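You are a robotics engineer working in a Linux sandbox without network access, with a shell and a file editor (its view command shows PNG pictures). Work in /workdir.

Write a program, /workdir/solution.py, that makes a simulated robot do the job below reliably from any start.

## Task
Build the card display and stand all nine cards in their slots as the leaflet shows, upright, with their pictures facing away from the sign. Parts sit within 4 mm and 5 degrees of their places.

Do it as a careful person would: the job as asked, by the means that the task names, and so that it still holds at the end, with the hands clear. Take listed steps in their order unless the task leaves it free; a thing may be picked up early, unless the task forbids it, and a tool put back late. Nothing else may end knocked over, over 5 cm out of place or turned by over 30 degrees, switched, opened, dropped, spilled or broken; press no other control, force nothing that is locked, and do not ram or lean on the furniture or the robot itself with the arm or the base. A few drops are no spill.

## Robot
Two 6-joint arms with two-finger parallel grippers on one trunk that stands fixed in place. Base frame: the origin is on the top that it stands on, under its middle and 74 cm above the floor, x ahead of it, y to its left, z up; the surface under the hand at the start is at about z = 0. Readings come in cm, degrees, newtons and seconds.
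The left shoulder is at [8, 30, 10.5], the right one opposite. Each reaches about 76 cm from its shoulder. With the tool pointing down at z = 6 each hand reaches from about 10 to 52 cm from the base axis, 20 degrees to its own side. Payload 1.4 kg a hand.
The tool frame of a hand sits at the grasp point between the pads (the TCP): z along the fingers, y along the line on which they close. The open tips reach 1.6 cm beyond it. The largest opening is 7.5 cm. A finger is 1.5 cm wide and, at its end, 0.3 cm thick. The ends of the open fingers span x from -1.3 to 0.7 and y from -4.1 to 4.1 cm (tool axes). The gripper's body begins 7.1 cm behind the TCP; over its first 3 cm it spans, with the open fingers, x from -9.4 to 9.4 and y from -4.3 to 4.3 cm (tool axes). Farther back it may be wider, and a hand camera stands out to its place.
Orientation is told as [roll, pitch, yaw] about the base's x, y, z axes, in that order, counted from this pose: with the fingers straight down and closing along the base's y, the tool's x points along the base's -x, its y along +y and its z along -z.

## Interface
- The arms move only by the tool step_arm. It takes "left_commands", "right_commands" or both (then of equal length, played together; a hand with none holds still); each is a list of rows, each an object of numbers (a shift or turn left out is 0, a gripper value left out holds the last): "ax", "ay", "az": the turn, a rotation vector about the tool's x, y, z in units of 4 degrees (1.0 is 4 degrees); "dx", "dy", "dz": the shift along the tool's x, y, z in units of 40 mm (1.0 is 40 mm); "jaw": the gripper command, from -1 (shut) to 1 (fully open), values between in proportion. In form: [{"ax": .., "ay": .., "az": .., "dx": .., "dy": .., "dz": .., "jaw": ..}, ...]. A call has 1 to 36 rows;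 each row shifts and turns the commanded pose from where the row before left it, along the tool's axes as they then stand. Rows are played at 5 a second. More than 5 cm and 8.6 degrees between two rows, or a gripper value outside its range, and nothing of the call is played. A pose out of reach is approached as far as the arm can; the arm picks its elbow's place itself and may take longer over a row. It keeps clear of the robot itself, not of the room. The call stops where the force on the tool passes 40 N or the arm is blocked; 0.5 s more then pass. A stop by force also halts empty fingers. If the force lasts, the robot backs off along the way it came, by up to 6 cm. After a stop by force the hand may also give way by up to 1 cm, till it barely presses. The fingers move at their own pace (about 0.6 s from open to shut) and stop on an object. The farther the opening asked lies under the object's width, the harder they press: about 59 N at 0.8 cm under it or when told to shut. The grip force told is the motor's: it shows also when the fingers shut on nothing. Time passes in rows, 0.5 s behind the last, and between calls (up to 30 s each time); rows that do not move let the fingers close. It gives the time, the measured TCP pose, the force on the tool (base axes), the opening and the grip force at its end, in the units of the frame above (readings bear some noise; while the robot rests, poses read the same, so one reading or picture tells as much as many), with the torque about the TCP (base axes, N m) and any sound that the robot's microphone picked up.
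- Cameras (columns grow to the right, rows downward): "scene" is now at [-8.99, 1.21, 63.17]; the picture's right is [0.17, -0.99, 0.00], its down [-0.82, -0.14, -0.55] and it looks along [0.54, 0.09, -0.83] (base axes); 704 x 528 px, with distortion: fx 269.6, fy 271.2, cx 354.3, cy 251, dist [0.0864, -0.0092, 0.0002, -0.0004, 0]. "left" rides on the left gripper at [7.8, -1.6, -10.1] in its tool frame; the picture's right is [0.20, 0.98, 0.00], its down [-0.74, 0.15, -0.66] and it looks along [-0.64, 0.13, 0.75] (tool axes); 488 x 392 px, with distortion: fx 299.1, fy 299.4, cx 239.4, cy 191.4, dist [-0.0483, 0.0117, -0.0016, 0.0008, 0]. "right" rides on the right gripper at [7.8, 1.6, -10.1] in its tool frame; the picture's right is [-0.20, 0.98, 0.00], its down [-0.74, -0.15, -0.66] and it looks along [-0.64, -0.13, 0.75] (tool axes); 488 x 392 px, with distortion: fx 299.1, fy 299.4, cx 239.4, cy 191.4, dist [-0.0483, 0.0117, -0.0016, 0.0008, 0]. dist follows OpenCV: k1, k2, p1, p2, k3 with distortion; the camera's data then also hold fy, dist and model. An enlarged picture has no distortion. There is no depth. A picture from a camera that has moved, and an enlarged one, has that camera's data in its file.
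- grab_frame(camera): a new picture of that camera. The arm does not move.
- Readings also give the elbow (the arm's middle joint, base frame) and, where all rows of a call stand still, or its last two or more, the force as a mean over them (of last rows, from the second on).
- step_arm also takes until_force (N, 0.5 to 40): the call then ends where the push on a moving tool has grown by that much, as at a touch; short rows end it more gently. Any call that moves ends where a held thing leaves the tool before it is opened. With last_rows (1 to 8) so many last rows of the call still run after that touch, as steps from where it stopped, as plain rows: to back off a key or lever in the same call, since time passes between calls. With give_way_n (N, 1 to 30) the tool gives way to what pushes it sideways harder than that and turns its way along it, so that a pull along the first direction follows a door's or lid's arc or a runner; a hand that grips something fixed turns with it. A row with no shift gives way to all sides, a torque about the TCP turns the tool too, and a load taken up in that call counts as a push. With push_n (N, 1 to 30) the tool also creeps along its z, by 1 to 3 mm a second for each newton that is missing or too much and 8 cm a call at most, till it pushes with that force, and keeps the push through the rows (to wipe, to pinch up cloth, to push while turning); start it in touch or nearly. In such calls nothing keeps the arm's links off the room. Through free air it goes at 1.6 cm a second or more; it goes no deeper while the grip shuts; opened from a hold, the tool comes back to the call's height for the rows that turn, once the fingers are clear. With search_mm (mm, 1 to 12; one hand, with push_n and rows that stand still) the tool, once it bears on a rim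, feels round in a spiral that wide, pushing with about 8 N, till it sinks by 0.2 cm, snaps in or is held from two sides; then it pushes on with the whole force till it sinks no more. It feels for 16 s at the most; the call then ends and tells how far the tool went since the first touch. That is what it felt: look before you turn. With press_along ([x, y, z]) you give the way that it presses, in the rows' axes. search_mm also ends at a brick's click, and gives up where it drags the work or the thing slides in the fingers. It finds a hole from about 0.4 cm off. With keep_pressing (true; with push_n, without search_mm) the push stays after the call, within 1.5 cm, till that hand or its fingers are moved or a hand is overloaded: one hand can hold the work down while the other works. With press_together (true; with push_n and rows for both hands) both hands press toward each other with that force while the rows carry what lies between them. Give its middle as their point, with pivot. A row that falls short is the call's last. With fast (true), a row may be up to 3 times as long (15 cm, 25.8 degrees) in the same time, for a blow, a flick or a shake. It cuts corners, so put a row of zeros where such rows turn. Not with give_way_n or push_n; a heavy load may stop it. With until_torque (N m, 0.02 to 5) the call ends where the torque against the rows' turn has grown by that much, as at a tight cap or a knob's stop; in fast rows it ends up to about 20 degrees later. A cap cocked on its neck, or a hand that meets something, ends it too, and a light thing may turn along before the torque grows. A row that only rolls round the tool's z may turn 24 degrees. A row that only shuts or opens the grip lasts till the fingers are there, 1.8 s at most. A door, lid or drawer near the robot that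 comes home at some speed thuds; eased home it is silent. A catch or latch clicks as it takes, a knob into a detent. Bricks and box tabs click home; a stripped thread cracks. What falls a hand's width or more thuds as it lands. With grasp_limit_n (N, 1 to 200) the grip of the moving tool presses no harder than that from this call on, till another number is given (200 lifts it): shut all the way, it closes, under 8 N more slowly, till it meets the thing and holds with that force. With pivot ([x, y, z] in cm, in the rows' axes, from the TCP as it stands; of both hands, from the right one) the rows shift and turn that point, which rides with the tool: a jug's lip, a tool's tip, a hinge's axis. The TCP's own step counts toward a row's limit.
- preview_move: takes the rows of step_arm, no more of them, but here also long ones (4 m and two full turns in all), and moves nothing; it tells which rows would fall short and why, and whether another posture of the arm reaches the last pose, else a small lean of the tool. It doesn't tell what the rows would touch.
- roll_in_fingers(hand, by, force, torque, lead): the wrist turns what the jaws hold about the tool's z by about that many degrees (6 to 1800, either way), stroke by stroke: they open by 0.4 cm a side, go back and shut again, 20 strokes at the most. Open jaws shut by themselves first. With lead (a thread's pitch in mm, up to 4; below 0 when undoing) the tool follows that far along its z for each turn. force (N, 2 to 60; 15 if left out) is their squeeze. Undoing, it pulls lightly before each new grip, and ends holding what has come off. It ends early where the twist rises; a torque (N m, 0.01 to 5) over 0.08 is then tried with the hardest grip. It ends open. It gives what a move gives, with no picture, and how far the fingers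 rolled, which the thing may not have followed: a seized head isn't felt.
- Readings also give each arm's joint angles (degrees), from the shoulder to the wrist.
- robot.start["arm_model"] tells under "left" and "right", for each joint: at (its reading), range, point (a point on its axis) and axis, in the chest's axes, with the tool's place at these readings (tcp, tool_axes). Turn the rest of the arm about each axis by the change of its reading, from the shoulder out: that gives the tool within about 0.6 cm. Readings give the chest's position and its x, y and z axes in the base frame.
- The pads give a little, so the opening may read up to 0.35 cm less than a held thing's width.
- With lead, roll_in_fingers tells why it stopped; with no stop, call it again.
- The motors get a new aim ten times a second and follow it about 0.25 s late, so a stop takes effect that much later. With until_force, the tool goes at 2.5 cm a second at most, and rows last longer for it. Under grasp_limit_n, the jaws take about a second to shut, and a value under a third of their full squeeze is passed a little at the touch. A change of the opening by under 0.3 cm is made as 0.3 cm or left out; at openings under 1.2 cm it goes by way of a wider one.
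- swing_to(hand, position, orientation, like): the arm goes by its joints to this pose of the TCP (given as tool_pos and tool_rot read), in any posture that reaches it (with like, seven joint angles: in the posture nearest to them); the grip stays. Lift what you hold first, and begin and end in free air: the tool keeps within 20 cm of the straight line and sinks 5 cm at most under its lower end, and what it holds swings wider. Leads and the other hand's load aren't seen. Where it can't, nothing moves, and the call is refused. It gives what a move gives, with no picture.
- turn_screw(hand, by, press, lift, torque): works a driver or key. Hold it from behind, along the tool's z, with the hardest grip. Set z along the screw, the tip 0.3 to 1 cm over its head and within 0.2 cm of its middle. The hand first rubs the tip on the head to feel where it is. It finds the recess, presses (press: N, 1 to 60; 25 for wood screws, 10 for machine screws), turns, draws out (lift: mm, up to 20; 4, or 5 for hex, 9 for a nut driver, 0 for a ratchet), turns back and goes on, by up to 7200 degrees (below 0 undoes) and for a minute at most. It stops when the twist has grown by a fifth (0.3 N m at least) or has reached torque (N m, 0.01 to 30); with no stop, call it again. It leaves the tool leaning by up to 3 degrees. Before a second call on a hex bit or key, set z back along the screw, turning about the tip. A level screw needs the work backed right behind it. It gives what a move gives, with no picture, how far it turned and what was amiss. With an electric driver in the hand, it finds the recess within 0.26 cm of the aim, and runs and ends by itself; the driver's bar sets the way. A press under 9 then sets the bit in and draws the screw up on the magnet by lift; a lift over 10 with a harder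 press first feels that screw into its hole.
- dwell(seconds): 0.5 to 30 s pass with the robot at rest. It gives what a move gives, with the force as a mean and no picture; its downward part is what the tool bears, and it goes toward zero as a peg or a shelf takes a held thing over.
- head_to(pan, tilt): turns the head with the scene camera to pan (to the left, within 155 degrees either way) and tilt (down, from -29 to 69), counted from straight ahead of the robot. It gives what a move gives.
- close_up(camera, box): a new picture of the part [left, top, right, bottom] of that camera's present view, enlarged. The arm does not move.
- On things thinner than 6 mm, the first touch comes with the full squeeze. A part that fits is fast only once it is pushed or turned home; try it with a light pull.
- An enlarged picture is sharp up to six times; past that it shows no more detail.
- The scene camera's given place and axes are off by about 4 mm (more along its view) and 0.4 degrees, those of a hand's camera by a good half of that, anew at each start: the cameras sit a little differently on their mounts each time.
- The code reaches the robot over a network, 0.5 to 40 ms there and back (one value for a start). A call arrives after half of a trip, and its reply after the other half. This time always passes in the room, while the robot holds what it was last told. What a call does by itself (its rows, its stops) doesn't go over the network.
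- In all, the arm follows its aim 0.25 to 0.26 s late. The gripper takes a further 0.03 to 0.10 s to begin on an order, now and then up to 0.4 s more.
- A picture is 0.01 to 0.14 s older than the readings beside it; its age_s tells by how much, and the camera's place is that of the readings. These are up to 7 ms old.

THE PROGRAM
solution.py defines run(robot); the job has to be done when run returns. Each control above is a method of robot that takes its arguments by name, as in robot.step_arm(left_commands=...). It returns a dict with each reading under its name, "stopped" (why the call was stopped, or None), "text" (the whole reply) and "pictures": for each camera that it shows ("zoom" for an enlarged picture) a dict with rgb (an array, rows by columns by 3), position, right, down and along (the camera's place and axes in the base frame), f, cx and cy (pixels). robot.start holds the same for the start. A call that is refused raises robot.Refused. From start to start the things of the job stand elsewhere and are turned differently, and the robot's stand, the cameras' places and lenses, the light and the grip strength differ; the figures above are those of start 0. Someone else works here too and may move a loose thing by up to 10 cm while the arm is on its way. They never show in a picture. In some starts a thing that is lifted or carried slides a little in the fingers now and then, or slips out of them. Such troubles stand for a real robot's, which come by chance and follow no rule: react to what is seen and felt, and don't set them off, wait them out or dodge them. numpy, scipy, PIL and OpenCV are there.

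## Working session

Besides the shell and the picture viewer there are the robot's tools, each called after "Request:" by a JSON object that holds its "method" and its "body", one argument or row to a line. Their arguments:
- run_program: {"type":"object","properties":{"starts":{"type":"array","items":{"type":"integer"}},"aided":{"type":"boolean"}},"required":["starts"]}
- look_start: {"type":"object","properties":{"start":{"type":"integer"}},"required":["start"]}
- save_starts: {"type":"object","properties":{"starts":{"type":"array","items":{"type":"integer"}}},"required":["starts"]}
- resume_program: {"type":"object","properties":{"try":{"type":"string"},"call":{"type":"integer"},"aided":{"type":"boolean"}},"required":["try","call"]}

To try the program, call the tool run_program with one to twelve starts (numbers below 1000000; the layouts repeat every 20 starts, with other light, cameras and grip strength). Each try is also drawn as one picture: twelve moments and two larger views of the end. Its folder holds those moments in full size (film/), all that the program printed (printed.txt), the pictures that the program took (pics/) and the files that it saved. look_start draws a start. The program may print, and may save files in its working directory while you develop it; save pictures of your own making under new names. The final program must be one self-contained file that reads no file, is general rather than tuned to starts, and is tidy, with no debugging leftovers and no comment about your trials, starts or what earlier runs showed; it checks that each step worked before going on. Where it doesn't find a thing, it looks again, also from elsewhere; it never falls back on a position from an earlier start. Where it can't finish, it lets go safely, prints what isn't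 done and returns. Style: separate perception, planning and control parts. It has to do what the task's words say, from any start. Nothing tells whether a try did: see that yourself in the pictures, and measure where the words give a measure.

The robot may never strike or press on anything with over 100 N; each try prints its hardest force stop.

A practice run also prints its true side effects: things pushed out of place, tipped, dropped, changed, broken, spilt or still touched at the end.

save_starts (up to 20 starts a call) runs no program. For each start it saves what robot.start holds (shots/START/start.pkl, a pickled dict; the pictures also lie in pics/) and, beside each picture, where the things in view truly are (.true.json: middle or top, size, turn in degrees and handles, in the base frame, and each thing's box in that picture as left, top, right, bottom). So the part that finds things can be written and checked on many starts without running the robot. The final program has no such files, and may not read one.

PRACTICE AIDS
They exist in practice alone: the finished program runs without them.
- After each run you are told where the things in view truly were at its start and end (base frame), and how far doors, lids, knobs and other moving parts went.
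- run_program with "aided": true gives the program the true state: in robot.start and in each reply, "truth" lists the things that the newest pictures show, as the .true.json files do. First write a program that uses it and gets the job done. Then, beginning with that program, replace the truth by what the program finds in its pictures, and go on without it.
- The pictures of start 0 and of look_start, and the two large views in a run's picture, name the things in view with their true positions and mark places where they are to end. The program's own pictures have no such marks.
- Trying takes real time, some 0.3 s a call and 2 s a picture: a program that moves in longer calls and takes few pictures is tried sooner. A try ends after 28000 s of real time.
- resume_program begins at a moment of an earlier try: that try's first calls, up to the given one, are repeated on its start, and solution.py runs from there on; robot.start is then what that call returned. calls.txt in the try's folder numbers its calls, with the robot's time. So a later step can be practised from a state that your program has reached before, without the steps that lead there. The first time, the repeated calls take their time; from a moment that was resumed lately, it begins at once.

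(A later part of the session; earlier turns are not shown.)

Request:
{"method": "run_program", "body": {
  "starts": [163,164,165,166,167,168,169,170,171,172,173,174]
}}

```text
start 163: the program ran to its end; ended at 2019 s after 1018 calls; force stops 0; side effects: none; picture: runs/069_start163/film.png
truly, at the start (base frame, cm): display base middle [43.7, -9.5, 2.5], turned 136.0 degrees; stepped side middle [22.2, 22.7, 6.2], turned 141.0 degrees; sign post middle [11.3, 8.7, 10.5], turned 141.0 degrees; stepped side middle [19.1, 25.3, 6.2], turned 141.0 degrees; sign post middle [10.9, 14.9, 10.5], turned 141.0 degrees; display sign middle [59.2, -23.2, 2.8], turned -131.0 degrees; card shelf middle [73.7, -35.9, 1.3], turned -131.0 degrees; red tree card middle [25.1, 15.9, 5.0], turned 141.0 degrees; blue star card middle [30.2, 8.2, 5.0], turned 141.0 degrees; yellow bauble card middle [18.3, 7.5, 5.0], turned 141.0 degrees; card shelf middle [68.7, -31.6, 1.3], turned -131.0 degrees; green heart card middle [37.1, 16.6, 5.0], turned 141.0 degrees; pink snowman card middle [28.5, 20.1, 5.0], turned 141.0 degrees; purple wreath card middle [33.7, 12.4, 5.0], turned 141.0 degrees; card shelf middle [63.7, -27.2, 1.3], turned -131.0 degrees; orange gift card middle [26.8, 4.0, 5.0], turned 141.0 degrees
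truly, at the end (base frame, cm): display base middle [40.8, -16.0, 2.5], turned 53.0 degrees; stepped side middle [49.5, -7.5, 6.3], turned 53.0 degrees; sign post middle [39.8, -4.7, 12.2], turned 38.0 degrees; stepped side middle [35.0, -26.6, 6.3], turned 53.0 degrees; sign post middle [29.6, -18.2, 12.2], turned 25.0 degrees; display sign middle [34.7, -11.4, 21.9], turned 53.0 degrees; card shelf middle [38.7, -14.3, 10.8], turned -127.0 degrees; red tree card middle [41.5, -25.5, 8.7], turned 53.0 degrees; blue star card middle [46.0, -19.7, 8.7], turned 53.0 degrees; yellow bauble card middle [50.3, -13.9, 8.7], turned 53.0 degrees; card shelf middle [42.3, -17.0, 7.8], turned -127.0 degrees; green heart card middle [37.9, -22.9, 11.7], turned 53.0 degrees; pink snowman card middle [42.4, -17.0, 11.7], turned 53.0 degrees; purple wreath card middle [46.7, -11.2, 11.7], turned 53.0 degrees; card shelf middle [45.9, -19.7, 4.8], turned -127.0 degrees; orange gift card middle [34.3, -20.2, 14.7], turned 54.0 degrees
The display is built and all nine cards stand in it.

start 164: the program ran to its end; ended at 2026 s after 1035 calls; force stops 0; side effects: none; picture: runs/069_start164/film.png
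truly, at the start (base frame, cm): display base middle [45.9, -8.6, 2.5], turned 25.0 degrees; stepped side middle [22.6, 22.3, 6.2], turned 135.0 degrees; sign post middle [10.3, 9.4, 10.5], turned 135.0 degrees; stepped side middle [19.7, 25.1, 6.2], turned 135.0 degrees; sign post middle [10.5, 15.6, 10.5], turned 135.0 degrees; display sign middle [60.7, -23.0, 2.8], turned -138.0 degrees; card shelf middle [73.5, -37.3, 1.3], turned -138.0 degrees; red tree card middle [24.7, 15.1, 5.0], turned 135.0 degrees; blue star card middle [29.1, 7.0, 5.0], turned 135.0 degrees; yellow bauble card middle [17.1, 7.5, 5.0], turned 135.0 degrees; card shelf middle [69.1, -32.3, 1.3], turned -138.0 degrees; green heart card middle [36.7, 14.6, 5.0], turned 135.0 degrees; pink snowman card middle [28.6, 18.9, 5.0], turned 135.0 degrees; purple wreath card middle [32.9, 10.8, 5.0], turned 135.0 degrees; card shelf middle [64.7, -27.4, 1.3], turned -138.0 degrees; orange gift card middle [25.2, 3.2, 5.0], turned 135.0 degrees
truly, at the end (base frame, cm): display base middle [41.3, -16.2, 2.5], turned 50.0 degrees; stepped side middle [35.1, -26.5, 6.3], turned 50.0 degrees; sign post middle [40.9, -4.8, 12.2], turned 93.0 degrees; stepped side middle [50.3, -8.0, 6.3], turned 50.0 degrees; sign post middle [30.0, -17.9, 12.2], turned 79.0 degrees; display sign middle [35.4, -11.3, 21.9], turned 50.0 degrees; card shelf middle [39.2, -14.3, 10.8], turned -129.0 degrees; red tree card middle [41.6, -25.7, 8.7], turned 51.0 degrees; blue star card middle [46.1, -20.1, 8.7], turned 51.0 degrees; yellow bauble card middle [50.8, -14.4, 8.7], turned 51.0 degrees; card shelf middle [42.7, -17.2, 7.8], turned -129.0 degrees; green heart card middle [38.2, -22.8, 11.7], turned 51.0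 degrees; pink snowman card middle [42.8, -17.1, 11.7], turned 51.0 degrees; purple wreath card middle [47.3, -11.6, 11.7], turned 51.0 degrees; card shelf middle [46.2, -20.1, 4.8], turned -129.0 degrees; orange gift card middle [34.7, -19.9, 14.7], turned 51.0 degrees
The display is built and all nine cards stand in it.

start 165: the program ran to its end; ended at 1954 s after 1027 calls; force stops 0; side effects: none; picture: runs/069_start165/film.png
truly, at the start (base frame, cm): display base middle [43.1, -9.2, 2.5], turned 136.0 degrees; stepped side middle [22.6, 22.3, 6.2], turned 135.0 degrees; sign post middle [10.3, 9.4, 10.5], turned 135.0 degrees; stepped side middle [19.7, 25.1, 6.2], turned 135.0 degrees; sign post middle [10.5, 15.6, 10.5], turned 135.0 degrees; display sign middle [59.7, -22.3, 2.8], turned -138.0 degrees; card shelf middle [72.5, -36.6, 1.3], turned -138.0 degrees; red tree card middle [24.7, 15.1, 5.0], turned 135.0 degrees; blue star card middle [29.1, 7.0, 5.0], turned 135.0 degrees; yellow bauble card middle [17.1, 7.5, 5.0], turned 135.0 degrees; card shelf middle [68.1, -31.7, 1.3], turned -138.0 degrees; green heart card middle [36.7, 14.6, 5.0], turned 135.0 degrees; pink snowman card middle [28.6, 18.9, 5.0], turned 135.0 degrees; purple wreath card middle [32.9, 10.8, 5.0], turned 135.0 degrees; card shelf middle [63.7, -26.7, 1.3], turned -138.0 degrees; orange gift card middle [25.2, 3.2, 5.0], turned 135.0 degrees
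truly, at the end (base frame, cm): display base middle [40.8, -16.0, 2.5], turned 53.0 degrees; stepped side middle [49.3, -7.4, 6.3], turned 53.0 degrees; sign post middle [39.8, -4.6, 12.2], turned 40.0 degrees; stepped side middle [35.0, -26.6, 6.3], turned 53.0 degrees; sign post middle [29.6, -18.2, 12.2], turned 85.0 degrees; display sign middle [34.6, -11.4, 21.9], turned 53.0 degrees; card shelf middle [38.5, -14.3, 10.8], turned -127.0 degrees; red tree card middle [41.4, -25.6, 8.7], turned 54.0 degrees; blue star card middle [45.8, -19.7, 8.7], turned 53.0 degrees; yellow bauble card middle [50.1, -13.9, 8.7], turned 54.0 degrees; card shelf middle [42.2, -17.0, 7.8], turned -127.0 degrees; green heart card middle [37.9, -22.9, 11.7], turned 53.0 degrees; pink snowman card middle [42.3, -17.0, 11.7], turned 53.0 degrees; purple wreath card middle [46.5, -11.1, 11.7], turned 53.0 degrees; card shelf middle [45.7, -19.7, 4.8], turned -126.0 degrees; orange gift card middle [34.2, -20.1, 14.7], turned 54.0 degrees
The display is built and all nine cards stand in it.

start 166: the program ran to its end; ended at 1942 s after 949 calls; force stops 0; side effects: none; picture: runs/069_start166/film.png
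truly, at the start (base frame, cm): display base middle [46.1, -7.5, 2.5], turned 125.0 degrees; stepped side middle [22.6, 22.3, 6.2], turned 135.0 degrees; sign post middle [10.3, 9.4, 10.5], turned 135.0 degrees; stepped side middle [19.7, 25.1, 6.2], turned 135.0 degrees; sign post middle [10.5, 15.6, 10.5], turned 135.0 degrees; display sign middle [62.5, -23.4, 2.8], turned -142.0 degrees; card shelf middle [74.4, -38.5, 1.3], turned -142.0 degrees; red tree card middle [24.7, 15.1, 5.0], turned 135.0 degrees; blue star card middle [29.1, 7.0, 5.0], turned 135.0 degrees; yellow bauble card middle [17.1, 7.5, 5.0], turned 135.0 degrees; card shelf middle [70.3, -33.3, 1.3], turned -142.0 degrees; green heart card middle [36.7, 14.6, 5.0], turned 135.0 degrees; pink snowman card middle [28.6, 18.9, 5.0], turned 135.0 degrees; purple wreath card middle [32.9, 10.8, 5.0], turned 135.0 degrees; card shelf middle [66.2, -28.1, 1.3], turned -142.0 degrees; orange gift card middle [25.2, 3.2, 5.0], turned 135.0 degrees
truly, at the end (base frame, cm): display base middle [40.6, -15.9, 2.5], turned 53.0 degrees; stepped side middle [34.7, -26.5, 6.3], turned 53.0 degrees; sign post middle [39.8, -4.5, 12.2], turned 82.0 degrees; stepped side middle [49.3, -7.4, 6.3], turned 53.0 degrees; sign post middle [29.5, -18.0, 12.2], turned 84.0 degrees; display sign middle [34.6, -11.3, 21.9], turned 53.0 degrees; card shelf middle [38.5, -14.2, 10.8], turned -127.0 degrees; red tree card middle [41.2, -25.4, 8.7], turned 53.0 degrees; blue star card middle [45.6, -19.6, 8.7], turned 53.0 degrees; yellow bauble card middle [49.9, -13.9, 8.7], turned 53.0 degrees; card shelf middle [42.0, -16.9, 7.8], turned -127.0 degrees; green heart card middle [37.6, -22.7, 11.7], turned 53.0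 degrees; pink snowman card middle [42.1, -16.8, 11.7], turned 53.0 degrees; purple wreath card middle [46.5, -11.0, 11.7], turned 53.0 degrees; card shelf middle [45.5, -19.6, 4.8], turned -127.0 degrees; orange gift card middle [34.1, -19.9, 14.7], turned 53.0 degrees
The display is built and all nine cards stand in it.

start 167: the program ran to its end; ended at 2025 s after 1010 calls; force stops 0; side effects: none; picture: runs/069_start167/film.png
truly, at the start (base frame, cm): display base middle [45.6, -6.1, 2.5], turned 59.0 degrees; stepped side middle [22.6, 22.3, 6.2], turned 135.0 degrees; sign post middle [10.3, 9.4, 10.5], turned 135.0 degrees; stepped side middle [19.7, 25.1, 6.2], turned 135.0 degrees; sign post middle [10.5, 15.6, 10.5], turned 135.0 degrees; display sign middle [61.1, -24.7, 2.8], turned -136.0 degrees; card shelf middle [74.5, -38.5, 1.3], turned -136.0 degrees; red tree card middle [24.7, 15.1, 5.0], turned 135.0 degrees; blue star card middle [29.1, 7.0, 5.0], turned 135.0 degrees; card shelf middle [69.9, -33.7, 1.3], turned -136.0 degrees; green heart card middle [36.7, 14.6, 5.0], turned 135.0 degrees; pink snowman card middle [28.6, 18.9, 5.0], turned 135.0 degrees; purple wreath card middle [32.9, 10.8, 5.0], turned 135.0 degrees; card shelf middle [65.3, -29.0, 1.3], turned -136.0 degrees; orange gift card middle [25.2, 3.2, 5.0], turned 135.0 degrees; teal snowflake card middle [20.9, 11.3, 5.0], turned 135.0 degrees
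truly, at the end (base frame, cm): display base middle [40.5, -11.8, 2.5], turned 58.0 degrees; sign post middle [38.6, -0.6, 12.2], turned 58.0 degrees; stepped side middle [35.6, -22.9, 6.3], turned 58.0 degrees; sign post middle [29.6, -15.0, 12.2], turned 29.0 degrees; display sign middle [34.0, -7.9, 21.9], turned 58.0 degrees; card shelf middle [38.2, -10.3, 10.8], turned -122.0 degrees; red tree card middle [41.9, -21.2, 8.7], turned 59.0 degrees; blue star card middle [45.9, -15.0, 8.7], turned 58.0 degrees; yellow bauble card middle [49.6, -8.9, 8.7], turned 59.0 degrees; card shelf middle [42.0, -12.7, 7.8], turned -122.0 degrees; green heart card middle [38.1, -18.9, 11.7], turned 58.0 degrees; pink snowman card middle [42.0, -12.7, 11.7], turned 58.0 degrees; purple wreath card middle [45.9, -6.6, 11.7], turned 58.0 degrees; card shelf middle [45.8, -15.1, 4.8], turned -122.0 degrees; orange gift card middle [34.5, -16.4, 14.7], turned 58.0 degrees; teal snowflake card middle [38.2, -10.3, 14.7], turned 58.0 degrees
The display is built and all nine cards stand in it.

start 168: the program ran to its end; ended at 2066 s after 1020 calls; force stops 0; side effects: none; picture: runs/069_start168/film.png
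truly, at the start (base frame, cm): display base middle [43.1, -10.7, 2.5], turned 129.0 degrees; stepped side middle [22.6, 22.3, 6.2], turned 135.0 degrees; sign post middle [10.3, 9.4, 10.5], turned 135.0 degrees; stepped side middle [19.7, 25.1, 6.2], turned 135.0 degrees; sign post middle [10.5, 15.6, 10.5], turned 135.0 degrees; display sign middle [58.7, -24.0, 2.8], turned -135.0 degrees; card shelf middle [72.3, -37.5, 1.3], turned -135.0 degrees; red tree card middle [24.7, 15.1, 5.0], turned 135.0 degrees; blue star card middle [29.1, 7.0, 5.0], turned 135.0 degrees; yellow bauble card middle [17.1, 7.5, 5.0], turned 135.0 degrees; card shelf middle [67.7, -32.9, 1.3], turned -135.0 degrees; green heart card middle [36.7, 14.6, 5.0], turned 135.0 degrees; pink snowman card middle [28.6, 18.9, 5.0], turned 135.0 degrees; purple wreath card middle [32.9, 10.8, 5.0], turned 135.0 degrees; card shelf middle [63.0, -28.2, 1.3], turned -135.0 degrees; orange gift card middle [25.2, 3.2, 5.0], turned 135.0 degrees
truly, at the end (base frame, cm): display base middle [40.2, -11.4, 2.5], turned 61.0 degrees; stepped side middle [47.6, -1.8, 6.3], turned 61.0 degrees; sign post middle [37.7, -0.3, 12.2], turned 61.0 degrees; stepped side middle [35.7, -22.7, 6.3], turned 61.0 degrees; sign post middle [29.4, -15.2, 12.2], turned 0.0 degrees; display sign middle [33.5, -7.8, 21.9], turned 61.0 degrees; card shelf middle [37.7, -10.0, 10.8], turned -119.0 degrees; red tree card middle [42.1, -20.7, 8.7], turned 61.0 degrees; blue star card middle [45.7, -14.4, 8.7], turned 61.0 degrees; yellow bauble card middle [49.2, -8.1, 8.7], turned 61.0 degrees; card shelf middle [41.7, -12.2, 7.8], turned -120.0 degrees; green heart card middle [38.1, -18.5, 11.7], turned 60.0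 degrees; pink snowman card middle [41.6, -12.0, 11.7], turned 60.0 degrees; purple wreath card middle [45.3, -5.9, 11.7], turned 61.0 degrees; card shelf middle [45.6, -14.4, 4.8], turned -119.0 degrees; orange gift card middle [34.0, -16.3, 14.7], turned 61.0 degrees
The display is built and all nine cards stand in it.

start 169: the program ran to its end; ended at 2125 s after 1148 calls; force stops 0; side effects: none; picture: runs/069_start169/film.png
truly, at the start (base frame, cm): display base middle [46.9, -6.6, 2.5], turned 58.0 degrees; stepped side middle [23.1, 22.0, 6.2], turned 138.0 degrees; sign post middle [11.5, 8.5, 10.5], turned 138.0 degrees; stepped side middle [20.2, 24.7, 6.2], turned 138.0 degrees; sign post middle [11.5, 14.7, 10.5], turned 138.0 degrees; display sign middle [62.1, -22.3, 2.8], turned -143.0 degrees; card shelf middle [73.7, -37.6, 1.3], turned -143.0 degrees; red tree card middle [25.7, 14.9, 5.0], turned 138.0 degrees; blue star card middle [30.4, 7.0, 5.0], turned 138.0 degrees; yellow bauble card middle [18.4, 6.9, 5.0], turned 138.0 degrees; card shelf middle [69.7, -32.3, 1.3], turned -143.0 degrees; green heart card middle [37.6, 15.1, 5.0], turned 138.0 degrees; pink snowman card middle [29.3, 19.0, 5.0], turned 138.0 degrees; purple wreath card middle [34.0, 11.1, 5.0], turned 138.0 degrees; card shelf middle [65.7, -27.1, 1.3], turned -143.0 degrees; orange gift card middle [26.8, 3.0, 5.0], turned 138.0 degrees
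truly, at the end (base frame, cm): display base middle [40.7, -15.7, 2.5], turned 52.0 degrees; stepped side middle [49.5, -7.3, 6.3], turned 52.0 degrees; sign post middle [40.0, -4.3, 12.2], turned 36.0 degrees; stepped side middle [34.6, -26.1, 6.3], turned 52.0 degrees; sign post middle [29.5, -17.6, 12.2], turned 19.0 degrees; display sign middle [34.7, -10.9, 21.9], turned 52.0 degrees; card shelf middle [38.6, -13.9, 10.8], turned -128.0 degrees; red tree card middle [41.2, -25.3, 8.7], turned 52.0 degrees; blue star card middle [45.6, -19.6, 8.7], turned 51.0 degrees; yellow bauble card middle [50.2, -13.9, 8.7], turned 52.0 degrees; card shelf middle [42.2, -16.7, 7.8], turned -128.0 degrees; green heart card middle [37.8, -22.4, 11.7], turned 52.0 degrees; pink snowman card middle [42.3, -16.7, 11.7], turned 52.0 degrees; purple wreath card middle [46.7, -10.9, 11.7], turned 51.0 degrees; card shelf middle [45.7, -19.5, 4.8], turned -128.0 degrees; orange gift card middle [34.0, -19.5, 14.7], turned 52.0 degrees
The display is built and all nine cards stand in it.

start 170: the program ran to its end; ended at 2090 s after 1096 calls; force stops 0; side effects: none; picture: runs/069_start170/film.png
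truly, at the start (base frame, cm): display base middle [42.6, -9.6, 2.5], turned 130.0 degrees; stepped side middle [22.6, 22.3, 6.2], turned 135.0 degrees; sign post middle [10.3, 9.4, 10.5], turned 135.0 degrees; stepped side middle [19.7, 25.1, 6.2], turned 135.0 degrees; sign post middle [10.5, 15.6, 10.5], turned 135.0 degrees; display sign middle [61.5, -22.4, 2.8], turned -142.0 degrees; card shelf middle [73.4, -37.5, 1.3], turned -142.0 degrees; red tree card middle [24.7, 15.1, 5.0], turned 135.0 degrees; blue star card middle [29.1, 7.0, 5.0], turned 135.0 degrees; yellow bauble card middle [17.1, 7.5, 5.0], turned 135.0 degrees; card shelf middle [69.3, -32.3, 1.3], turned -142.0 degrees; green heart card middle [36.7, 14.6, 5.0], turned 135.0 degrees; pink snowman card middle [28.6, 18.9, 5.0], turned 135.0 degrees; purple wreath card middle [32.9, 10.8, 5.0], turned 135.0 degrees; card shelf middle [65.2, -27.1, 1.3], turned -142.0 degrees; orange gift card middle [25.2, 3.2, 5.0], turned 135.0 degrees
truly, at the end (base frame, cm): display base middle [40.5, -15.4, 2.5], turned 53.0 degrees; stepped side middle [49.1, -6.8, 6.3], turned 53.0 degrees; sign post middle [39.6, -4.1, 12.2], turned 36.0 degrees; stepped side middle [34.7, -26.0, 6.3], turned 53.0 degrees; sign post middle [29.4, -17.7, 12.2], turned 21.0 degrees; display sign middle [34.5, -10.8, 21.9], turned 53.0 degrees; card shelf middle [38.3, -13.7, 10.8], turned -127.0 degrees; red tree card middle [41.2, -24.9, 8.7], turned 52.0 degrees; blue star card middle [45.6, -19.1, 8.7], turned 53.0 degrees; yellow bauble card middle [49.9, -13.4, 8.7], turned 53.0 degrees; card shelf middle [42.0, -16.4, 7.8], turned -127.0 degrees; green heart card middle [37.7, -22.2, 11.7], turned 53.0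 degrees; pink snowman card middle [42.1, -16.3, 11.7], turned 53.0 degrees; purple wreath card middle [46.3, -10.7, 11.7], turned 53.0 degrees; card shelf middle [45.5, -19.1, 4.8], turned -127.0 degrees; orange gift card middle [34.1, -19.6, 14.7], turned 53.0 degrees
The display is built and all nine cards stand in it.

start 171: the program ran to its end; ended at 1925 s after 961 calls; force stops 0; side effects: none; picture: runs/069_start171/film.png
truly, at the start (base frame, cm): display base middle [42.0, -9.8, 2.5], turned 132.0 degrees; stepped side middle [22.6, 22.3, 6.2], turned 135.0 degrees; sign post middle [10.3, 9.4, 10.5], turned 135.0 degrees; stepped side middle [19.7, 25.1, 6.2], turned 135.0 degrees; sign post middle [10.5, 15.6, 10.5], turned 135.0 degrees; display sign middle [60.1, -22.4, 2.8], turned -132.0 degrees; card shelf middle [74.4, -35.2, 1.3], turned -132.0 degrees; red tree card middle [24.7, 15.1, 5.0], turned 135.0 degrees; blue star card middle [29.1, 7.0, 5.0], turned 135.0 degrees; yellow bauble card middle [17.1, 7.5, 5.0], turned 135.0 degrees; card shelf middle [69.5, -30.8, 1.3], turned -132.0 degrees; green heart card middle [36.7, 14.6, 5.0], turned 135.0 degrees; pink snowman card middle [28.6, 18.9, 5.0], turned 135.0 degrees; purple wreath card middle [32.9, 10.8, 5.0], turned 135.0 degrees; card shelf middle [64.6, -26.4, 1.3], turned -132.0 degrees; orange gift card middle [25.2, 3.2, 5.0], turned 135.0 degrees
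truly, at the end (base frame, cm): display base middle [40.2, -15.9, 2.5], turned 53.0 degrees; stepped side middle [48.9, -7.4, 6.3], turned 53.0 degrees; sign post middle [39.3, -4.6, 12.2], turned 37.0 degrees; stepped side middle [34.4, -26.5, 6.3], turned 53.0 degrees; sign post middle [29.0, -18.1, 12.2], turned 82.0 degrees; display sign middle [34.1, -11.4, 21.9], turned 53.0 degrees; card shelf middle [38.1, -14.2, 10.8], turned -127.0 degrees; red tree card middle [40.8, -25.5, 8.7], turned 53.0 degrees; blue star card middle [45.2, -19.7, 8.7], turned 53.0 degrees; yellow bauble card middle [49.6, -13.9, 8.7], turned 52.0 degrees; card shelf middle [41.7, -16.9, 7.8], turned -127.0 degrees; green heart card middle [37.4, -22.7, 11.7], turned 53.0 degrees; pink snowman card middle [41.8, -16.9, 11.7], turned 53.0 degrees; purple wreath card middle [46.2, -11.2, 11.7], turned 53.0 degrees; card shelf middle [45.2, -19.7, 4.8], turned -127.0 degrees; orange gift card middle [33.6, -20.0, 14.7], turned 53.0 degrees
The display is built and all nine cards stand in it.

start 172: the program ran to its end; ended at 463 s after 254 calls; force stops 0; side effects: none; picture: runs/069_start172/film.png
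truly, at the start (base frame, cm): display base middle [46.7, -8.4, 2.5], turned 138.0 degrees; stepped side middle [23.1, 22.0, 6.2], turned 137.0 degrees; sign post middle [11.2, 8.7, 10.5], turned 137.0 degrees; stepped side middle [20.1, 24.8, 6.2], turned 137.0 degrees; sign post middle [11.3, 15.0, 10.5], turned 137.0 degrees; display sign middle [62.1, -22.9, 2.8], turned -136.0 degrees; card shelf middle [75.5, -36.7, 1.3], turned -136.0 degrees; red tree card middle [25.5, 15.0, 5.0], turned 137.0 degrees; blue star card middle [30.1, 7.0, 5.0], turned 137.0 degrees; yellow bauble card middle [18.1, 7.1, 5.0], turned 137.0 degrees; card shelf middle [70.9, -32.0, 1.3], turned -136.0 degrees; green heart card middle [37.5, 14.9, 5.0], turned 137.0 degrees; pink snowman card middle [29.2, 18.9, 5.0], turned 137.0 degrees; card shelf middle [66.3, -27.2, 1.3], turned -136.0 degrees; orange gift card middle [26.4, 3.0, 5.0], turned 137.0 degrees; teal snowflake card middle [21.8, 11.0, 5.0], turned 137.0 degrees
truly, at the end (base frame, cm): display base middle [40.0, -13.8, 2.5], turned 54.0 degrees; stepped side middle [48.4, -5.1, 6.3], turned 54.0 degrees; sign post middle [11.2, 8.7, 10.5], turned 137.0 degrees; stepped side middle [20.1, 24.8, 6.2], turned 137.0 degrees; sign post middle [11.3, 15.0, 10.5], turned 137.0 degrees; display sign middle [62.1, -22.9, 2.8], turned -136.0 degrees; card shelf middle [75.5, -36.7, 1.3], turned -136.0 degrees; red tree card middle [25.5, 15.0, 5.0], turned 137.0 degrees; blue star card middle [30.1, 7.0, 5.0], turned 137.0 degrees; yellow bauble card middle [18.1, 7.1, 5.0], turned 137.0 degrees; card shelf middle [70.9, -32.0, 1.3], turned -136.0 degrees; green heart card middle [37.5, 14.9, 5.0], turned 137.0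 degrees; pink snowman card middle [29.2, 18.9, 5.0], turned 137.0 degrees; purple wreath card middle [33.8, 10.9, 5.0], turned 137.0 degrees; card shelf middle [66.3, -27.2, 1.3], turned -136.0 degrees; orange gift card middle [26.4, 3.0, 5.0], turned 137.0 degrees
Giving up: there is no way to bring the right side.
Not done: left side, front shelf, middle shelf, back shelf, left post, right post, sign, red card, blue card, yellow card, green card, pink card, purple card, orange card, teal card, black card.

start 173: the program ran to its end; ended at 2044 s after 1016 calls; force stops 0; side effects: none; picture: runs/069_start173/film.png
truly, at the start (base frame, cm): display base middle [46.1, -8.3, 2.5], turned -155.0 degrees; stepped side middle [24.2, 21.9, 6.2], turned 134.0 degrees; sign post middle [11.7, 9.2, 10.5], turned 134.0 degrees; stepped side middle [21.4, 24.7, 6.2], turned 134.0 degrees; sign post middle [12.1, 15.4, 10.5], turned 134.0 degrees; display sign middle [62.2, -22.3, 2.8], turned -140.0 degrees; card shelf middle [74.7, -36.9, 1.3], turned -140.0 degrees; red tree card middle [26.3, 14.7, 5.0], turned 134.0 degrees; blue star card middle [30.5, 6.5, 5.0], turned 134.0 degrees; yellow bauble card middle [18.5, 7.2, 5.0], turned 134.0 degrees; card shelf middle [70.4, -31.9, 1.3], turned -140.0 degrees; green heart card middle [38.2, 14.0, 5.0], turned 134.0 degrees; pink snowman card middle [30.2, 18.4, 5.0], turned 134.0 degrees; purple wreath card middle [34.3, 10.2, 5.0], turned 134.0 degrees; card shelf middle [66.1, -26.9, 1.3], turned -140.0 degrees; orange gift card middle [26.6, 2.7, 5.0], turned 134.0 degrees
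truly, at the end (base frame, cm): display base middle [40.6, -14.4, 2.5], turned 56.0 degrees; stepped side middle [48.8, -5.4, 6.3], turned 56.0 degrees; sign post middle [39.1, -3.1, 12.2], turned 41.0 degrees; stepped side middle [35.3, -25.2, 6.3], turned 56.0 degrees; sign post middle [29.5, -17.1, 12.2], turned 99.0 degrees; display sign middle [34.3, -10.1, 21.9], turned 56.0 degrees; card shelf middle [38.4, -12.7, 10.8], turned -124.0 degrees; red tree card middle [41.6, -23.7, 8.7], turned 56.0 degrees; blue star card middle [45.8, -17.8, 8.7], turned 57.0 degrees; yellow bauble card middle [49.9, -11.7, 8.7], turned 56.0 degrees; card shelf middle [42.1, -15.3, 7.8], turned -125.0 degrees; green heart card middle [38.0, -21.2, 11.7], turned 55.0 degrees; pink snowman card middle [42.2, -15.2, 11.7], turned 55.0 degrees; purple wreath card middle [46.3, -9.2, 11.7], turned 56.0 degrees; card shelf middle [45.8, -17.8, 4.8], turned -124.0 degrees; orange gift card middle [34.3, -18.8, 14.7], turned 56.0 degrees
The display is built and all nine cards stand in it.

start 174: the program ran to its end; ended at 2089 s after 1079 calls; force stops 0; side effects: none; picture: runs/069_start174/film.png
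truly, at the start (base frame, cm): display base middle [44.6, -7.1, 2.5], turned 138.0 degrees; stepped side middle [22.6, 22.3, 6.2], turned 135.0 degrees; sign post middle [10.3, 9.4, 10.5], turned 135.0 degrees; stepped side middle [19.7, 25.1, 6.2], turned 135.0 degrees; sign post middle [10.5, 15.6, 10.5], turned 135.0 degrees; display sign middle [60.8, -21.4, 2.8], turned -135.0 degrees; card shelf middle [74.5, -35.0, 1.3], turned -135.0 degrees; red tree card middle [24.7, 15.1, 5.0], turned 135.0 degrees; blue star card middle [29.1, 7.0, 5.0], turned 135.0 degrees; yellow bauble card middle [17.1, 7.5, 5.0], turned 135.0 degrees; card shelf middle [69.8, -30.3, 1.3], turned -135.0 degrees; green heart card middle [36.7, 14.6, 5.0], turned 135.0 degrees; pink snowman card middle [28.6, 18.9, 5.0], turned 135.0 degrees; purple wreath card middle [32.9, 10.8, 5.0], turned 135.0 degrees; card shelf middle [65.1, -25.7, 1.3], turned -135.0 degrees; orange gift card middle [25.2, 3.2, 5.0], turned 135.0 degrees
truly, at the end (base frame, cm): display base middle [40.5, -16.4, 2.5], turned 52.0 degrees; stepped side middle [49.2, -8.0, 6.3], turned 52.0 degrees; sign post middle [39.7, -5.0, 12.2], turned 26.0 degrees; stepped side middle [34.6, -27.0, 6.3], turned 52.0 degrees; sign post middle [29.3, -18.5, 12.2], turned -13.0 degrees; display sign middle [34.5, -11.7, 21.9], turned 53.0 degrees; card shelf middle [38.4, -14.7, 10.8], turned -127.0 degrees; red tree card middle [41.1, -26.1, 8.7], turned 53.0 degrees; blue star card middle [45.4, -20.1, 8.7], turned 53.0 degrees; yellow bauble card middle [50.0, -14.3, 8.7], turned 53.0 degrees; card shelf middle [42.0, -17.5, 7.8], turned -128.0 degrees; green heart card middle [37.6, -23.2, 11.7], turned 53.0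 degrees; pink snowman card middle [42.1, -17.4, 11.7], turned 53.0 degrees; purple wreath card middle [46.4, -11.7, 11.7], turned 52.0 degrees; card shelf middle [45.5, -20.2, 4.8], turned -127.0 degrees; orange gift card middle [34.0, -20.4, 14.7], turned 52.0 degrees
The display is built and all nine cards stand in it.
```

View /workdir/runs/069_start172/film.png

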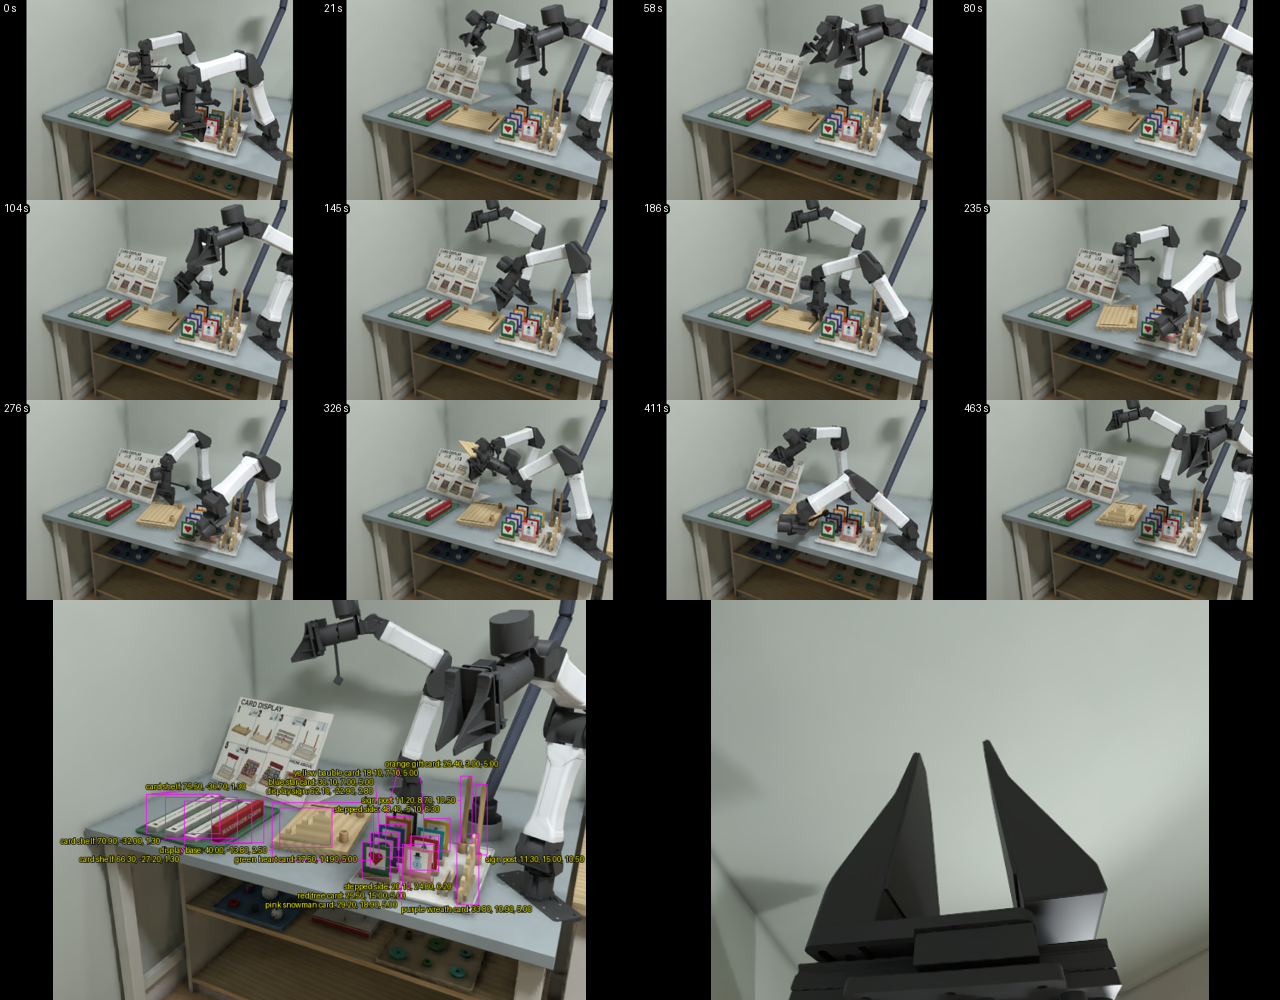

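```bash
cd /workdir; cat runs/069_start172/printed.txt; ls runs/069_start172 | head; cat src/80_job.py; cat src/55_sliding.py
```

```text
Giving up: there is no way to bring the right side.
Not done: left side, front shelf, middle shelf, back shelf, left post, right post, sign, red card, blue card, yellow card, green card, pink card, purple card, orange card, teal card, black card.
calls.txt
film
film.png
pics
printed.txt
solution.py


MOST_SHIFT, MOST_TURN = 0.4, 5 * DEG      # how well a part has to sit
SIGHT_BIAS = np.array([0, -0.06, -0.1])   # seen from above and in front, a seated part looks this much off its place
AWKWARD = -3.2                            # the merit of a way below which a shelf is first raked closer


class Job:
    """The leaflet's steps."""

    def __init__(self, bench):
        self.bench, self.world, self.driver, self.hands = bench, bench.world, bench.driver, Hands(bench)
        self.planner = TransferPlanner(bench.world, bench.random)
        self.steps = leaflet_steps()
        self.places = [place for step in self.steps for place in step]

    def get_to_know(self):
        """Find the things and learn the arms' errors. If something is moved meanwhile, nothing learnt is trusted."""
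        bench = self.bench
        base, white, green, _ = bench.fixtures
        bench.survey()
        for arm, things in ((bench.right, (base, green, base, white, base, green, base, base)),
                            (bench.left, (base, base, white, base, green, white, base, base))):
            for count, thing in enumerate(things):
                bench.calibrate(arm, thing, (TALLEST, 22, 14, 8)[min(count, 3)])
                if bench.disturbed:
                    raise Trouble("things do not stay where they are")
            if arm is bench.right:
                bench.measure_leaflet()
            bench.park(arm)
        bench.name_cards()

    def set_base(self):
        """Slide the base to where the right arm reaches all of its places."""
        bench = self.bench
        for _ in range(10):
            way, gain = base_way(self.world, bench.base, bench.right, bench.random)
            say('base at',flat_row(way[0])/[1,1,DEG],'to',flat_row(way[-1])/[1,1,DEG],gain)  # dbg
            if gain < 1.2:
                return
            self.hands.slide_base(*wall_stroke(self.world, bench.base, way))
            for thing in bench.fixtures[:3]:
                if self.world.doubt_of(np.eye(len(self.world.covariance))[thing.unknowns][3:]) > 0.2:
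                    bench.confirm(thing)

    def spare_parts(self, place):
        """The parts that may go in a place: the one that has been handled, or else the nearest."""
        used = [other.part for other in self.places]
        parts = [thing for thing in self.world.frames if thing.name == place.kind and thing not in used]
        parts.sort(key=lambda part: np.linalg.norm(part.pose()[:3, 3] - self.bench.right.chain.foot))
        held = [part for part in parts if part.parent in self.world.tools()]
        return held or [part for part in parts if part.homes][:1] or parts[:1 if place.kind == "shelf" else 2]

    def plan(self, place):
        """The merit of the best way to fill a place, the legs of that way, and the part to use."""
        goal = aim_for(place, self.bench.base)
        options = [(*self.planner.plan(part, goal, place.depth), part) for part in self.spare_parts(place)]
        for m,l,p in options: say('plan',place.name,'%.2f'%m,[(l.arm.hand,l.grip[:3,3],l.grip[:3,2]) for l in l or []])  # dbg
        return max(options, key=lambda option: option[0])

    def make_room(self, shelf):
        """Rake a shelf closer to the right arm, or else push the leaflet aside. Tells whether either was done."""
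        bench, arm = self.bench, self.bench.right
        way, lies = rake_stroke(self.world, arm, shelf, bench.random, 0.15 if bench.leaflet.homes else 0.22)
        if way is not None:
            self.hands.rake(arm, shelf, way, lies)
        elif not bench.leaflet.homes:
            way, pushed = leaflet_stroke(self.world, arm, bench.leaflet, bench.random)
            if way is not None:
                self.hands.push_leaflet(arm, way, pushed)
        return way is not None

    def fill(self, place):
        for part in self.world.roots():
            if part.shape.weight and not part.parent and self.bench.matches.get(part, 1) < SEEN:
                say('doubtful',part.name,self.bench.matches.get(part))  # dbg
                self.bench.confirm(part)
        merit, legs, part = self.plan(place)
        for _ in range(4):
            if place.kind != "shelf" or merit > AWKWARD or part.parent or not self.make_room(part):
                break
            merit, legs, part = self.plan(place)
        if not legs:
            if part.parent not in self.world.tools():
                self.bench.confirm(part)
            raise Trouble(f"there is no way to bring the {place.name}")
        leg = legs[0]
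        try:
            if not leg.arm.held():
                self.hands.take(part, leg)
            for giver, leg in zip(legs, legs[1:]):
                self.hands.hand_over(giver.arm, leg)
            self.hands.put_in(leg.arm, place)
        except Trouble as trouble:
            self.planner.failures.append((part, leg, 0.4 if isinstance(trouble, Astray) else 1.0))
            raise

    def offset(self, place):
        """How a part's middle stands to where it belongs. No part can sit too low."""
        middle = pose(place.part.shape.middle)
        off = shifted(inverse(self.bench.base.pose() @ place.local @ middle) @ place.part.pose() @ middle, -SIGHT_BIAS)
        off[2, 3] = max(off[2, 3], 0.0)
        return off

    def fault(self, place):
        """How far a part is from its place, as a share of what the task allows."""
        off = self.offset(place)
        say('  sits',place.name,'%.2f'%self.bench.matches.get(place.part,0),off[:3,3],turn_of(off)/DEG)  # dbg
        return max(np.linalg.norm(off[:3, 3]) / MOST_SHIFT, np.arccos(min(off[2, 2], 1)) / MOST_TURN)

    def only_leans(self, place):
        """Whether a card is well down in its slot, and would be right if it stood upright."""
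        off = self.offset(place)
        return (place.part in self.bench.cards and np.hypot(off[0, 3], off[2, 3]) < 0.7 * MOST_SHIFT
                and abs(off[0, 2]) < 0.6 * MOST_TURN and abs(off[1, 3]) < 0.9)

    def mend(self, place):
        """Push a card upright, or seat a part anew. If that does not work, the place is open again."""
        part, seat, leg = place.part, aim_for(place, self.bench.base), None
        place.mends += 1
        try:
            if self.only_leans(place):
                leg = self.planner.best_leg(part, push_stroke(part, seat), place.depth, pushing)
                say('straighten',place.name,leg and (leg.arm.hand,leg.grip[:3,3],leg.grip[:3,2]))  # dbg
                if leg:
                    self.hands.straighten(part, leg, place)
                    return
            if self.fault(place) > 3:
                place.part = None
                return
            off = inverse(seat) @ part.pose()
            for share in (0.55, 0.2):
                where = seat @ pose(off[:3, 3], turn_of(off) * (share, 1, 1))
                leg = self.planner.best_leg(part, [where], place.depth)
                say('reseat',place.name,leg and (leg.arm.hand,leg.grip[:3,3],leg.grip[:3,2]))  # dbg
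                if leg:
                    self.hands.reseat(part, leg, place, where)
                    return
        except Trouble as trouble:
            self.planner.failures.append((part, leg, 1.0))
            self.recover(trouble)

    def complete(self, step, may_lean=False):
        """Fill a step's places until a fresh look shows that its parts sit well. Tells whether any had to be mended."""
        for attempt in range(6):
            for place in sorted(step, key=lambda place: -place.local[0, 3]):
                if not place.part:
                    self.persist(self.fill, place)
            self.persist(self.bench.examine, [place.part for place in step])
            faulty = [place for place in step if self.fault(place) > min(0.74 + 0.04 * place.mends, 0.9)
                      and not (may_lean and self.only_leans(place))]
            if not faulty or attempt == 5:
                return attempt > 0
            for place in faulty:
                self.mend(place)

    def recover(self, trouble):
        say('TROUBLE',type(trouble).__name__,trouble)  # dbg
        arms = self.world.arms.values()
        astray = isinstance(trouble, Astray) and trouble.thing.parent not in self.world.tools()
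        for arm in arms:
            self.driver.anchor(arm)
        for arm in arms:
            self.hands.check_grip(arm)
        if astray:
            self.bench.confirm(trouble.thing)

    def persist(self, action, *arguments):
        """Do a step, and deal with what goes wrong, until it has worked."""
        for _ in range(7):
            try:
                return action(*arguments)
            except Trouble as trouble:
                self.recover(trouble)
        return action(*arguments)

    def prepare(self):
        """Find the things, and bring the base within reach."""
        self.persist(self.get_to_know)
        self.persist(self.set_base)
        for part in self.bench.shelves + [self.bench.sign]:
            self.world.detach(part)

    def build(self):
        """Take the leaflet's steps in their order."""
        for step in self.steps:
            if all(place.part for place in step): continue  # dbg
            self.complete(step, may_lean=True)

    def review(self):
        """Work on the display may shake what stands in it, so go over the cards and the sign until all sit well."""
        *_, header, front, middle, back = self.steps
        for _ in range(4):
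            if not any([self.complete(step) for step in (front, middle, back, header)]):
                return

    def finish(self):
        """Lay down whatever is still held, and take the hands clear."""
        for arm in self.world.arms.values():
            try:
                if arm.held():
                    self.hands.put_down(arm)
                self.bench.park(arm)
            except Trouble as trouble:
                print(f"The {arm.hand} arm stays where it is: {trouble}.")

    def undone(self):
        return [place.name for place in self.places if not place.part or self.fault(place) > 1]


def run(robot):
    job = Job(Bench(robot))
    try:
        job.prepare()
        job.build()
        job.review()
    except (Trouble, ValueError, np.linalg.LinAlgError) as trouble:
        print(f"Giving up: {trouble}.")
    job.finish()
    undone = job.undone()
    print(f"Not done: {', '.join(undone)}." if undone else "The display is built and all nine cards stand in it.")


WORK_DISTANCE, WORK_BEARING, WORK_TURN = 37.5, 21 * DEG, 30 * DEG     # where the right arm reaches every place
WALL_X, WALL_WIDTH, WALL_OPENING, WALL_DEPTH = 13.24, 1.52, 2.05, 1.1    # the base's wall outside a slot


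def flat_poses(rows, height=0.0):
    """Poses from rows of x, y and yaw."""
    cosine, sine = np.cos(rows[..., 2:]), np.sin(rows[..., 2:])
    return from_axes(cosine * X + sine * Y, cosine * Y - sine * X, Z, rows * (1, 1, 0) + height * Z)


def flat_row(p):
    return np.r_[p[:2, 3], yaw_of(p)]


def footprint_gaps(poses, shape, things):
    """How far a shape at each of these poses is from the things, seen from above; below zero where they overlap."""
    half, gaps = np.ptp(shape.skin, axis=0)[:2] / 2, np.full(poses.shape[:-2], 50.0)
    for thing in things:
        frame = flat_poses(flat_row(thing.pose()))
        outline = transform(inverse(frame) @ thing.pose(), thing.shape.skin)
        other = np.ptp(outline, axis=0)[:2] / 2
        relative = inverse(frame @ pose((outline.min(0) + outline.max(0)) / 2)) @ poses
        turn, shift = relative[..., :2, :2], relative[..., :2, 3]
        apart = np.maximum(np.abs(shift) - other - np.abs(turn) @ half,
                           np.abs(np.einsum("...ij,...i->...j", turn, shift)) - half - other @ np.abs(turn))
        gaps = np.minimum(gaps, apart.max(-1))
    return gaps


def awkwardness(rows, arm):
    """How far these places of the base are from the one that suits the arm best."""
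    x, y = np.moveaxis(rows[..., :2] - arm.chain.foot[:2], -1, 0)
    bearing = np.arctan2(y, x)
    turn = (rows[..., 2] - bearing - WORK_TURN + np.pi) % (2 * np.pi) - np.pi
    return ((np.hypot(x, y) - WORK_DISTANCE) / 2) ** 2 + ((bearing - WORK_BEARING) / 0.12) ** 2 + (turn / 0.12) ** 2


def base_way(world, base, arm, random):
    """Poses through which to slide the base to where the arm can build on it, and how much better that place is."""
    start = flat_row(base.pose())
    others = [root for root in world.roots() if root is not base]
    share = np.linspace(0, 1, 41)[:, None]
    blend = np.array([1, 4, 6, 4, 1]) * share ** np.arange(5) * (1 - share) ** np.arange(4, -1, -1)

    def place_costs(rows, gaps):
        return awkwardness(rows, arm) + 2 * np.maximum(1.0 - gaps, 0) ** 2

    def costs(controls):
        ways = blend @ controls
        gaps = footprint_gaps(flat_poses(ways), base.shape, others)
        steps = np.linalg.norm(np.diff(ways, axis=1) * (1, 1, 14), axis=-1)
        return (place_costs(ways[:, -1], gaps[:, -1]) + 0.05 * np.sqrt(len(share) * (steps ** 2).sum(1))
                + 0.15 * (np.maximum(1.0 - gaps[:, 1:], 0) ** 2 * steps).sum(1))

    goal = arm.chain.foot[:2] + WORK_DISTANCE * np.array([np.cos(WORK_BEARING), np.sin(WORK_BEARING)])
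    turn = (WORK_BEARING + WORK_TURN - start[2]) % (2 * np.pi)
    options = []
    for way_round in (turn, turn - 2 * np.pi):
        mean, scatter = line(start, np.r_[goal, start[2] + way_round], 5), np.outer((0, 1, 1, 1, 0.5), (5, 5, 0.25))
        for _ in range(25):
            tries = mean + scatter * random.standard_normal((300, 5, 3))
            best = tries[np.argsort(costs(tries))[:25]]
            mean, scatter = best.mean(0), 0.5 * (scatter + best.std(0))
        options.append(mean)
    way = blend @ options[np.argmin(costs(np.array(options)))]
    before, after = place_costs(way[[0, -1]], footprint_gaps(flat_poses(way[[0, -1]]), base.shape, others))
    return flat_poses(way), before - after


def wall_stroke(world, base, way):
    """The arm and the pinch on a wall of the base that go farthest along the way, and how far they go."""
    grips = np.array([pose((side * WALL_X, y, BASE_TOP - WALL_DEPTH), lean * DEG * X) @ pose(turn=yaw * DEG * Z)
                      @ from_axes(-X, Y, -Z, FINGER_TIP * Z)
                      for side in (-1, 1) for y in (-6, -2, 2) for lean in (-12, 0, 12) for yaw in (-90, 90)])
    options = []
    for arm in world.arms.values():
        room = Room(world, arm, world.family(base), other_arm=False)
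        postures = arm.solve(way[:, None] @ grips)
        slack = np.minimum(arm.slack(postures), arm.slack(arm.solve(shifted(way[:, None] @ grips, 3 * Z))))
        fine = np.cumprod(slack > 6, 0).astype(bool)
        fine[fine] = room.gaps(postures[fine], WALL_OPENING) > 0.3
        fine = np.cumprod(fine, 0).astype(bool)
        merits = fine.sum(0) + 0.2 * np.where(fine, slack, 25).min(0).clip(0, 25) * fine[0] + 4 * grips[:, 2, 2] ** 2
        options.append((merits.max(), fine.sum(0)[merits.argmax()], arm, grips[merits.argmax()]))
    _, count, arm, grip = max(options, key=lambda option: option[0])
    return arm, grip, way[:count]


def fingertip_poses(arm, point, random, tries=40000):
    """Tool poses within reach, leaning every way, whose shut fingers just touch a level surface at this point."""
    tools = (pose(point, np.c_[random.uniform(-1.1, 1.1, (tries, 2)), np.zeros(tries)])
             @ pose(turn=np.outer(random.uniform(-np.pi, np.pi, tries), Z)) @ from_axes(-X, Y, -Z, FINGER_TIP * Z))
    tools = tools[arm.slack(arm.solve(tools)) > 5][:2500]
    corners = transform(tools, np.array([(x, y, FINGER_TIP) for x in (-0.7, 0.7) for y in (-0.3, 0.3)]))
    return shifted(tools, point - corners[np.arange(len(tools)), corners[..., 2].argmin(1)])


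RAKE_POINT, RAKE_PIVOT = 11.5, 6.0       # a shelf that is pulled near one end turns about a point towards the other
RAKE_DEPTH = 0.6


def rake_stroke(world, arm, part, random, least_gap):
    """Tool poses in which the shut fingers, set behind a shelf, swing its near end closer; and the shelf's poses."""
    now = part.pose()
    middle = flat_poses(flat_row(now @ pose(part.shape.middle)), transform(now, part.shape.skin)[:, 2].min())
    end, face = np.sign(transform(inverse(middle), arm.chain.foot[None])[0, :2])
    _, far_side, top = np.abs(transform(inverse(middle) @ now, part.shape.skin)).max(0)
    pivot, tip = transform(middle, np.array([(-end * RAKE_PIVOT, 0, 0),
                                             (end * RAKE_POINT, -face * far_side, top - RAKE_DEPTH)]))
    swings = pose(pivot, np.outer(np.arange(0, 31, 1.0) * DEG * end * face, Z)) @ pose(-pivot)
    towards = face * middle[:3, 1]
    loose = [thing for thing in world.things() if thing.shape.weight and thing is not part]
    free = footprint_gaps(shifted(swings @ middle, 1.4 * towards), part.shape, loose) > 1.6
    swings = swings[:int(np.cumprod(free).sum())]
    if len(swings) < 7:
        return None, None
    tools, fingers = fingertip_poses(arm, tip, random), finger_balls(0.0)
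    behind = np.zeros(len(tools))
    for _ in range(14):
        points = transform(shifted(tools, -np.outer(behind, towards)), fingers[:, :3])
        behind += 0.15 * ((box_distances(points, *world.boxes([part])) - fingers[:, 3]).min(1) < 0.25)
    tools, room = shifted(tools, -np.outer(behind, towards)), Room(world, arm, [part], other_arm=False)
    shifts = np.vstack([np.zeros(3), transform(swings, tip[None])[:, 0] - tip + 0.7 * towards])
    slack, gaps = np.full(len(tools), 15.0), np.where(behind < 2.0, 0.6, 0.0)
    for shift in np.vstack([shifts[::6], shifts[-1], shifts[[0, -1]] + 3 * Z]):
        postures = arm.solve(shifted(tools, shift))
        slack = np.minimum(slack, arm.slack(postures))
        fine = (slack > 1.5) & (gaps > least_gap)
        gaps[fine] = np.minimum(gaps[fine], room.gaps(postures[fine], 0.0))
    fine = (slack > 1.5) & (gaps > least_gap)
    if not fine.any():
        return None, None
    merits = -1.5 * behind[fine] - 0.3 / gaps[fine] - 3 / slack[fine]
    say('rake',fine.sum(),'gap %.2f slack %.1f behind %.2f'%tuple(v[fine][merits.argmax()] for v in (gaps,slack,behind)),'swing',len(swings),tools[fine][merits.argmax()][:3,2]@middle[:3,:3])  # dbg
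    return shifted(tools[fine][merits.argmax()], shifts), swings @ now


LEAFLET_TOUCH, LEAFLET_PIVOT = np.array([18.0, 2.6, 4.5]), np.array([-20.0, 8.0, 0.0])
LEAFLET_PUSH = 4.5       # one end goes this far, so that the leaflet's middle stays well within 5 cm of its place


def leaflet_stroke(world, arm, leaflet, random):
    """Tool poses in which the shut fingers push the leaflet's near end back a little; and the leaflet's pose then."""
    now = leaflet.pose()
    end = np.sign(transform(inverse(now), arm.chain.foot[None])[0, 0])
    tip, pivot = transform(now, np.array([LEAFLET_TOUCH, LEAFLET_PIVOT]) * (end, 1, 1))
    tools, room = fingertip_poses(arm, tip, random), Room(world, arm, [leaflet], other_arm=False)
    shifts, ratings = np.outer(np.arange(-2.0, LEAFLET_PUSH + 0.1, 0.5), now[:3, 1]), []
    for shift, pushed in ((shifts[0] + 4 * Z, 0), (shifts[0], 0), (0 * Z, 0), (shifts[-1], shifts[-1])):
        postures = arm.solve(shifted(tools, shift))
        centres, radii = arm.balls(postures, 0.0)
        to_leaflet = box_distances(centres - pushed, *world.boxes([leaflet])) - radii
        to_leaflet[np.linalg.norm(centres - tip - shift, axis=-1) < 4] = np.inf
        ratings += [to_leaflet.min(1), room.gaps(postures, 0.0), arm.slack(postures) / 6]
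    merits = np.nan_to_num(np.min(ratings, 0), nan=-1.0)
    say('leaflet stroke',(merits>0.5).sum(),np.array(ratings)[:,merits.argmax()].round(1),tools[merits.argmax()][:3,2]@now[:3,:3])  # dbg
    if merits.max(initial=0) < 0.5:
        return None, None
    swing = pose(pivot, end * LEAFLET_PUSH / np.linalg.norm(tip - pivot) * Z) @ pose(-pivot)
    return shifted(tools[merits.argmax()], shifts), swing @ now
```

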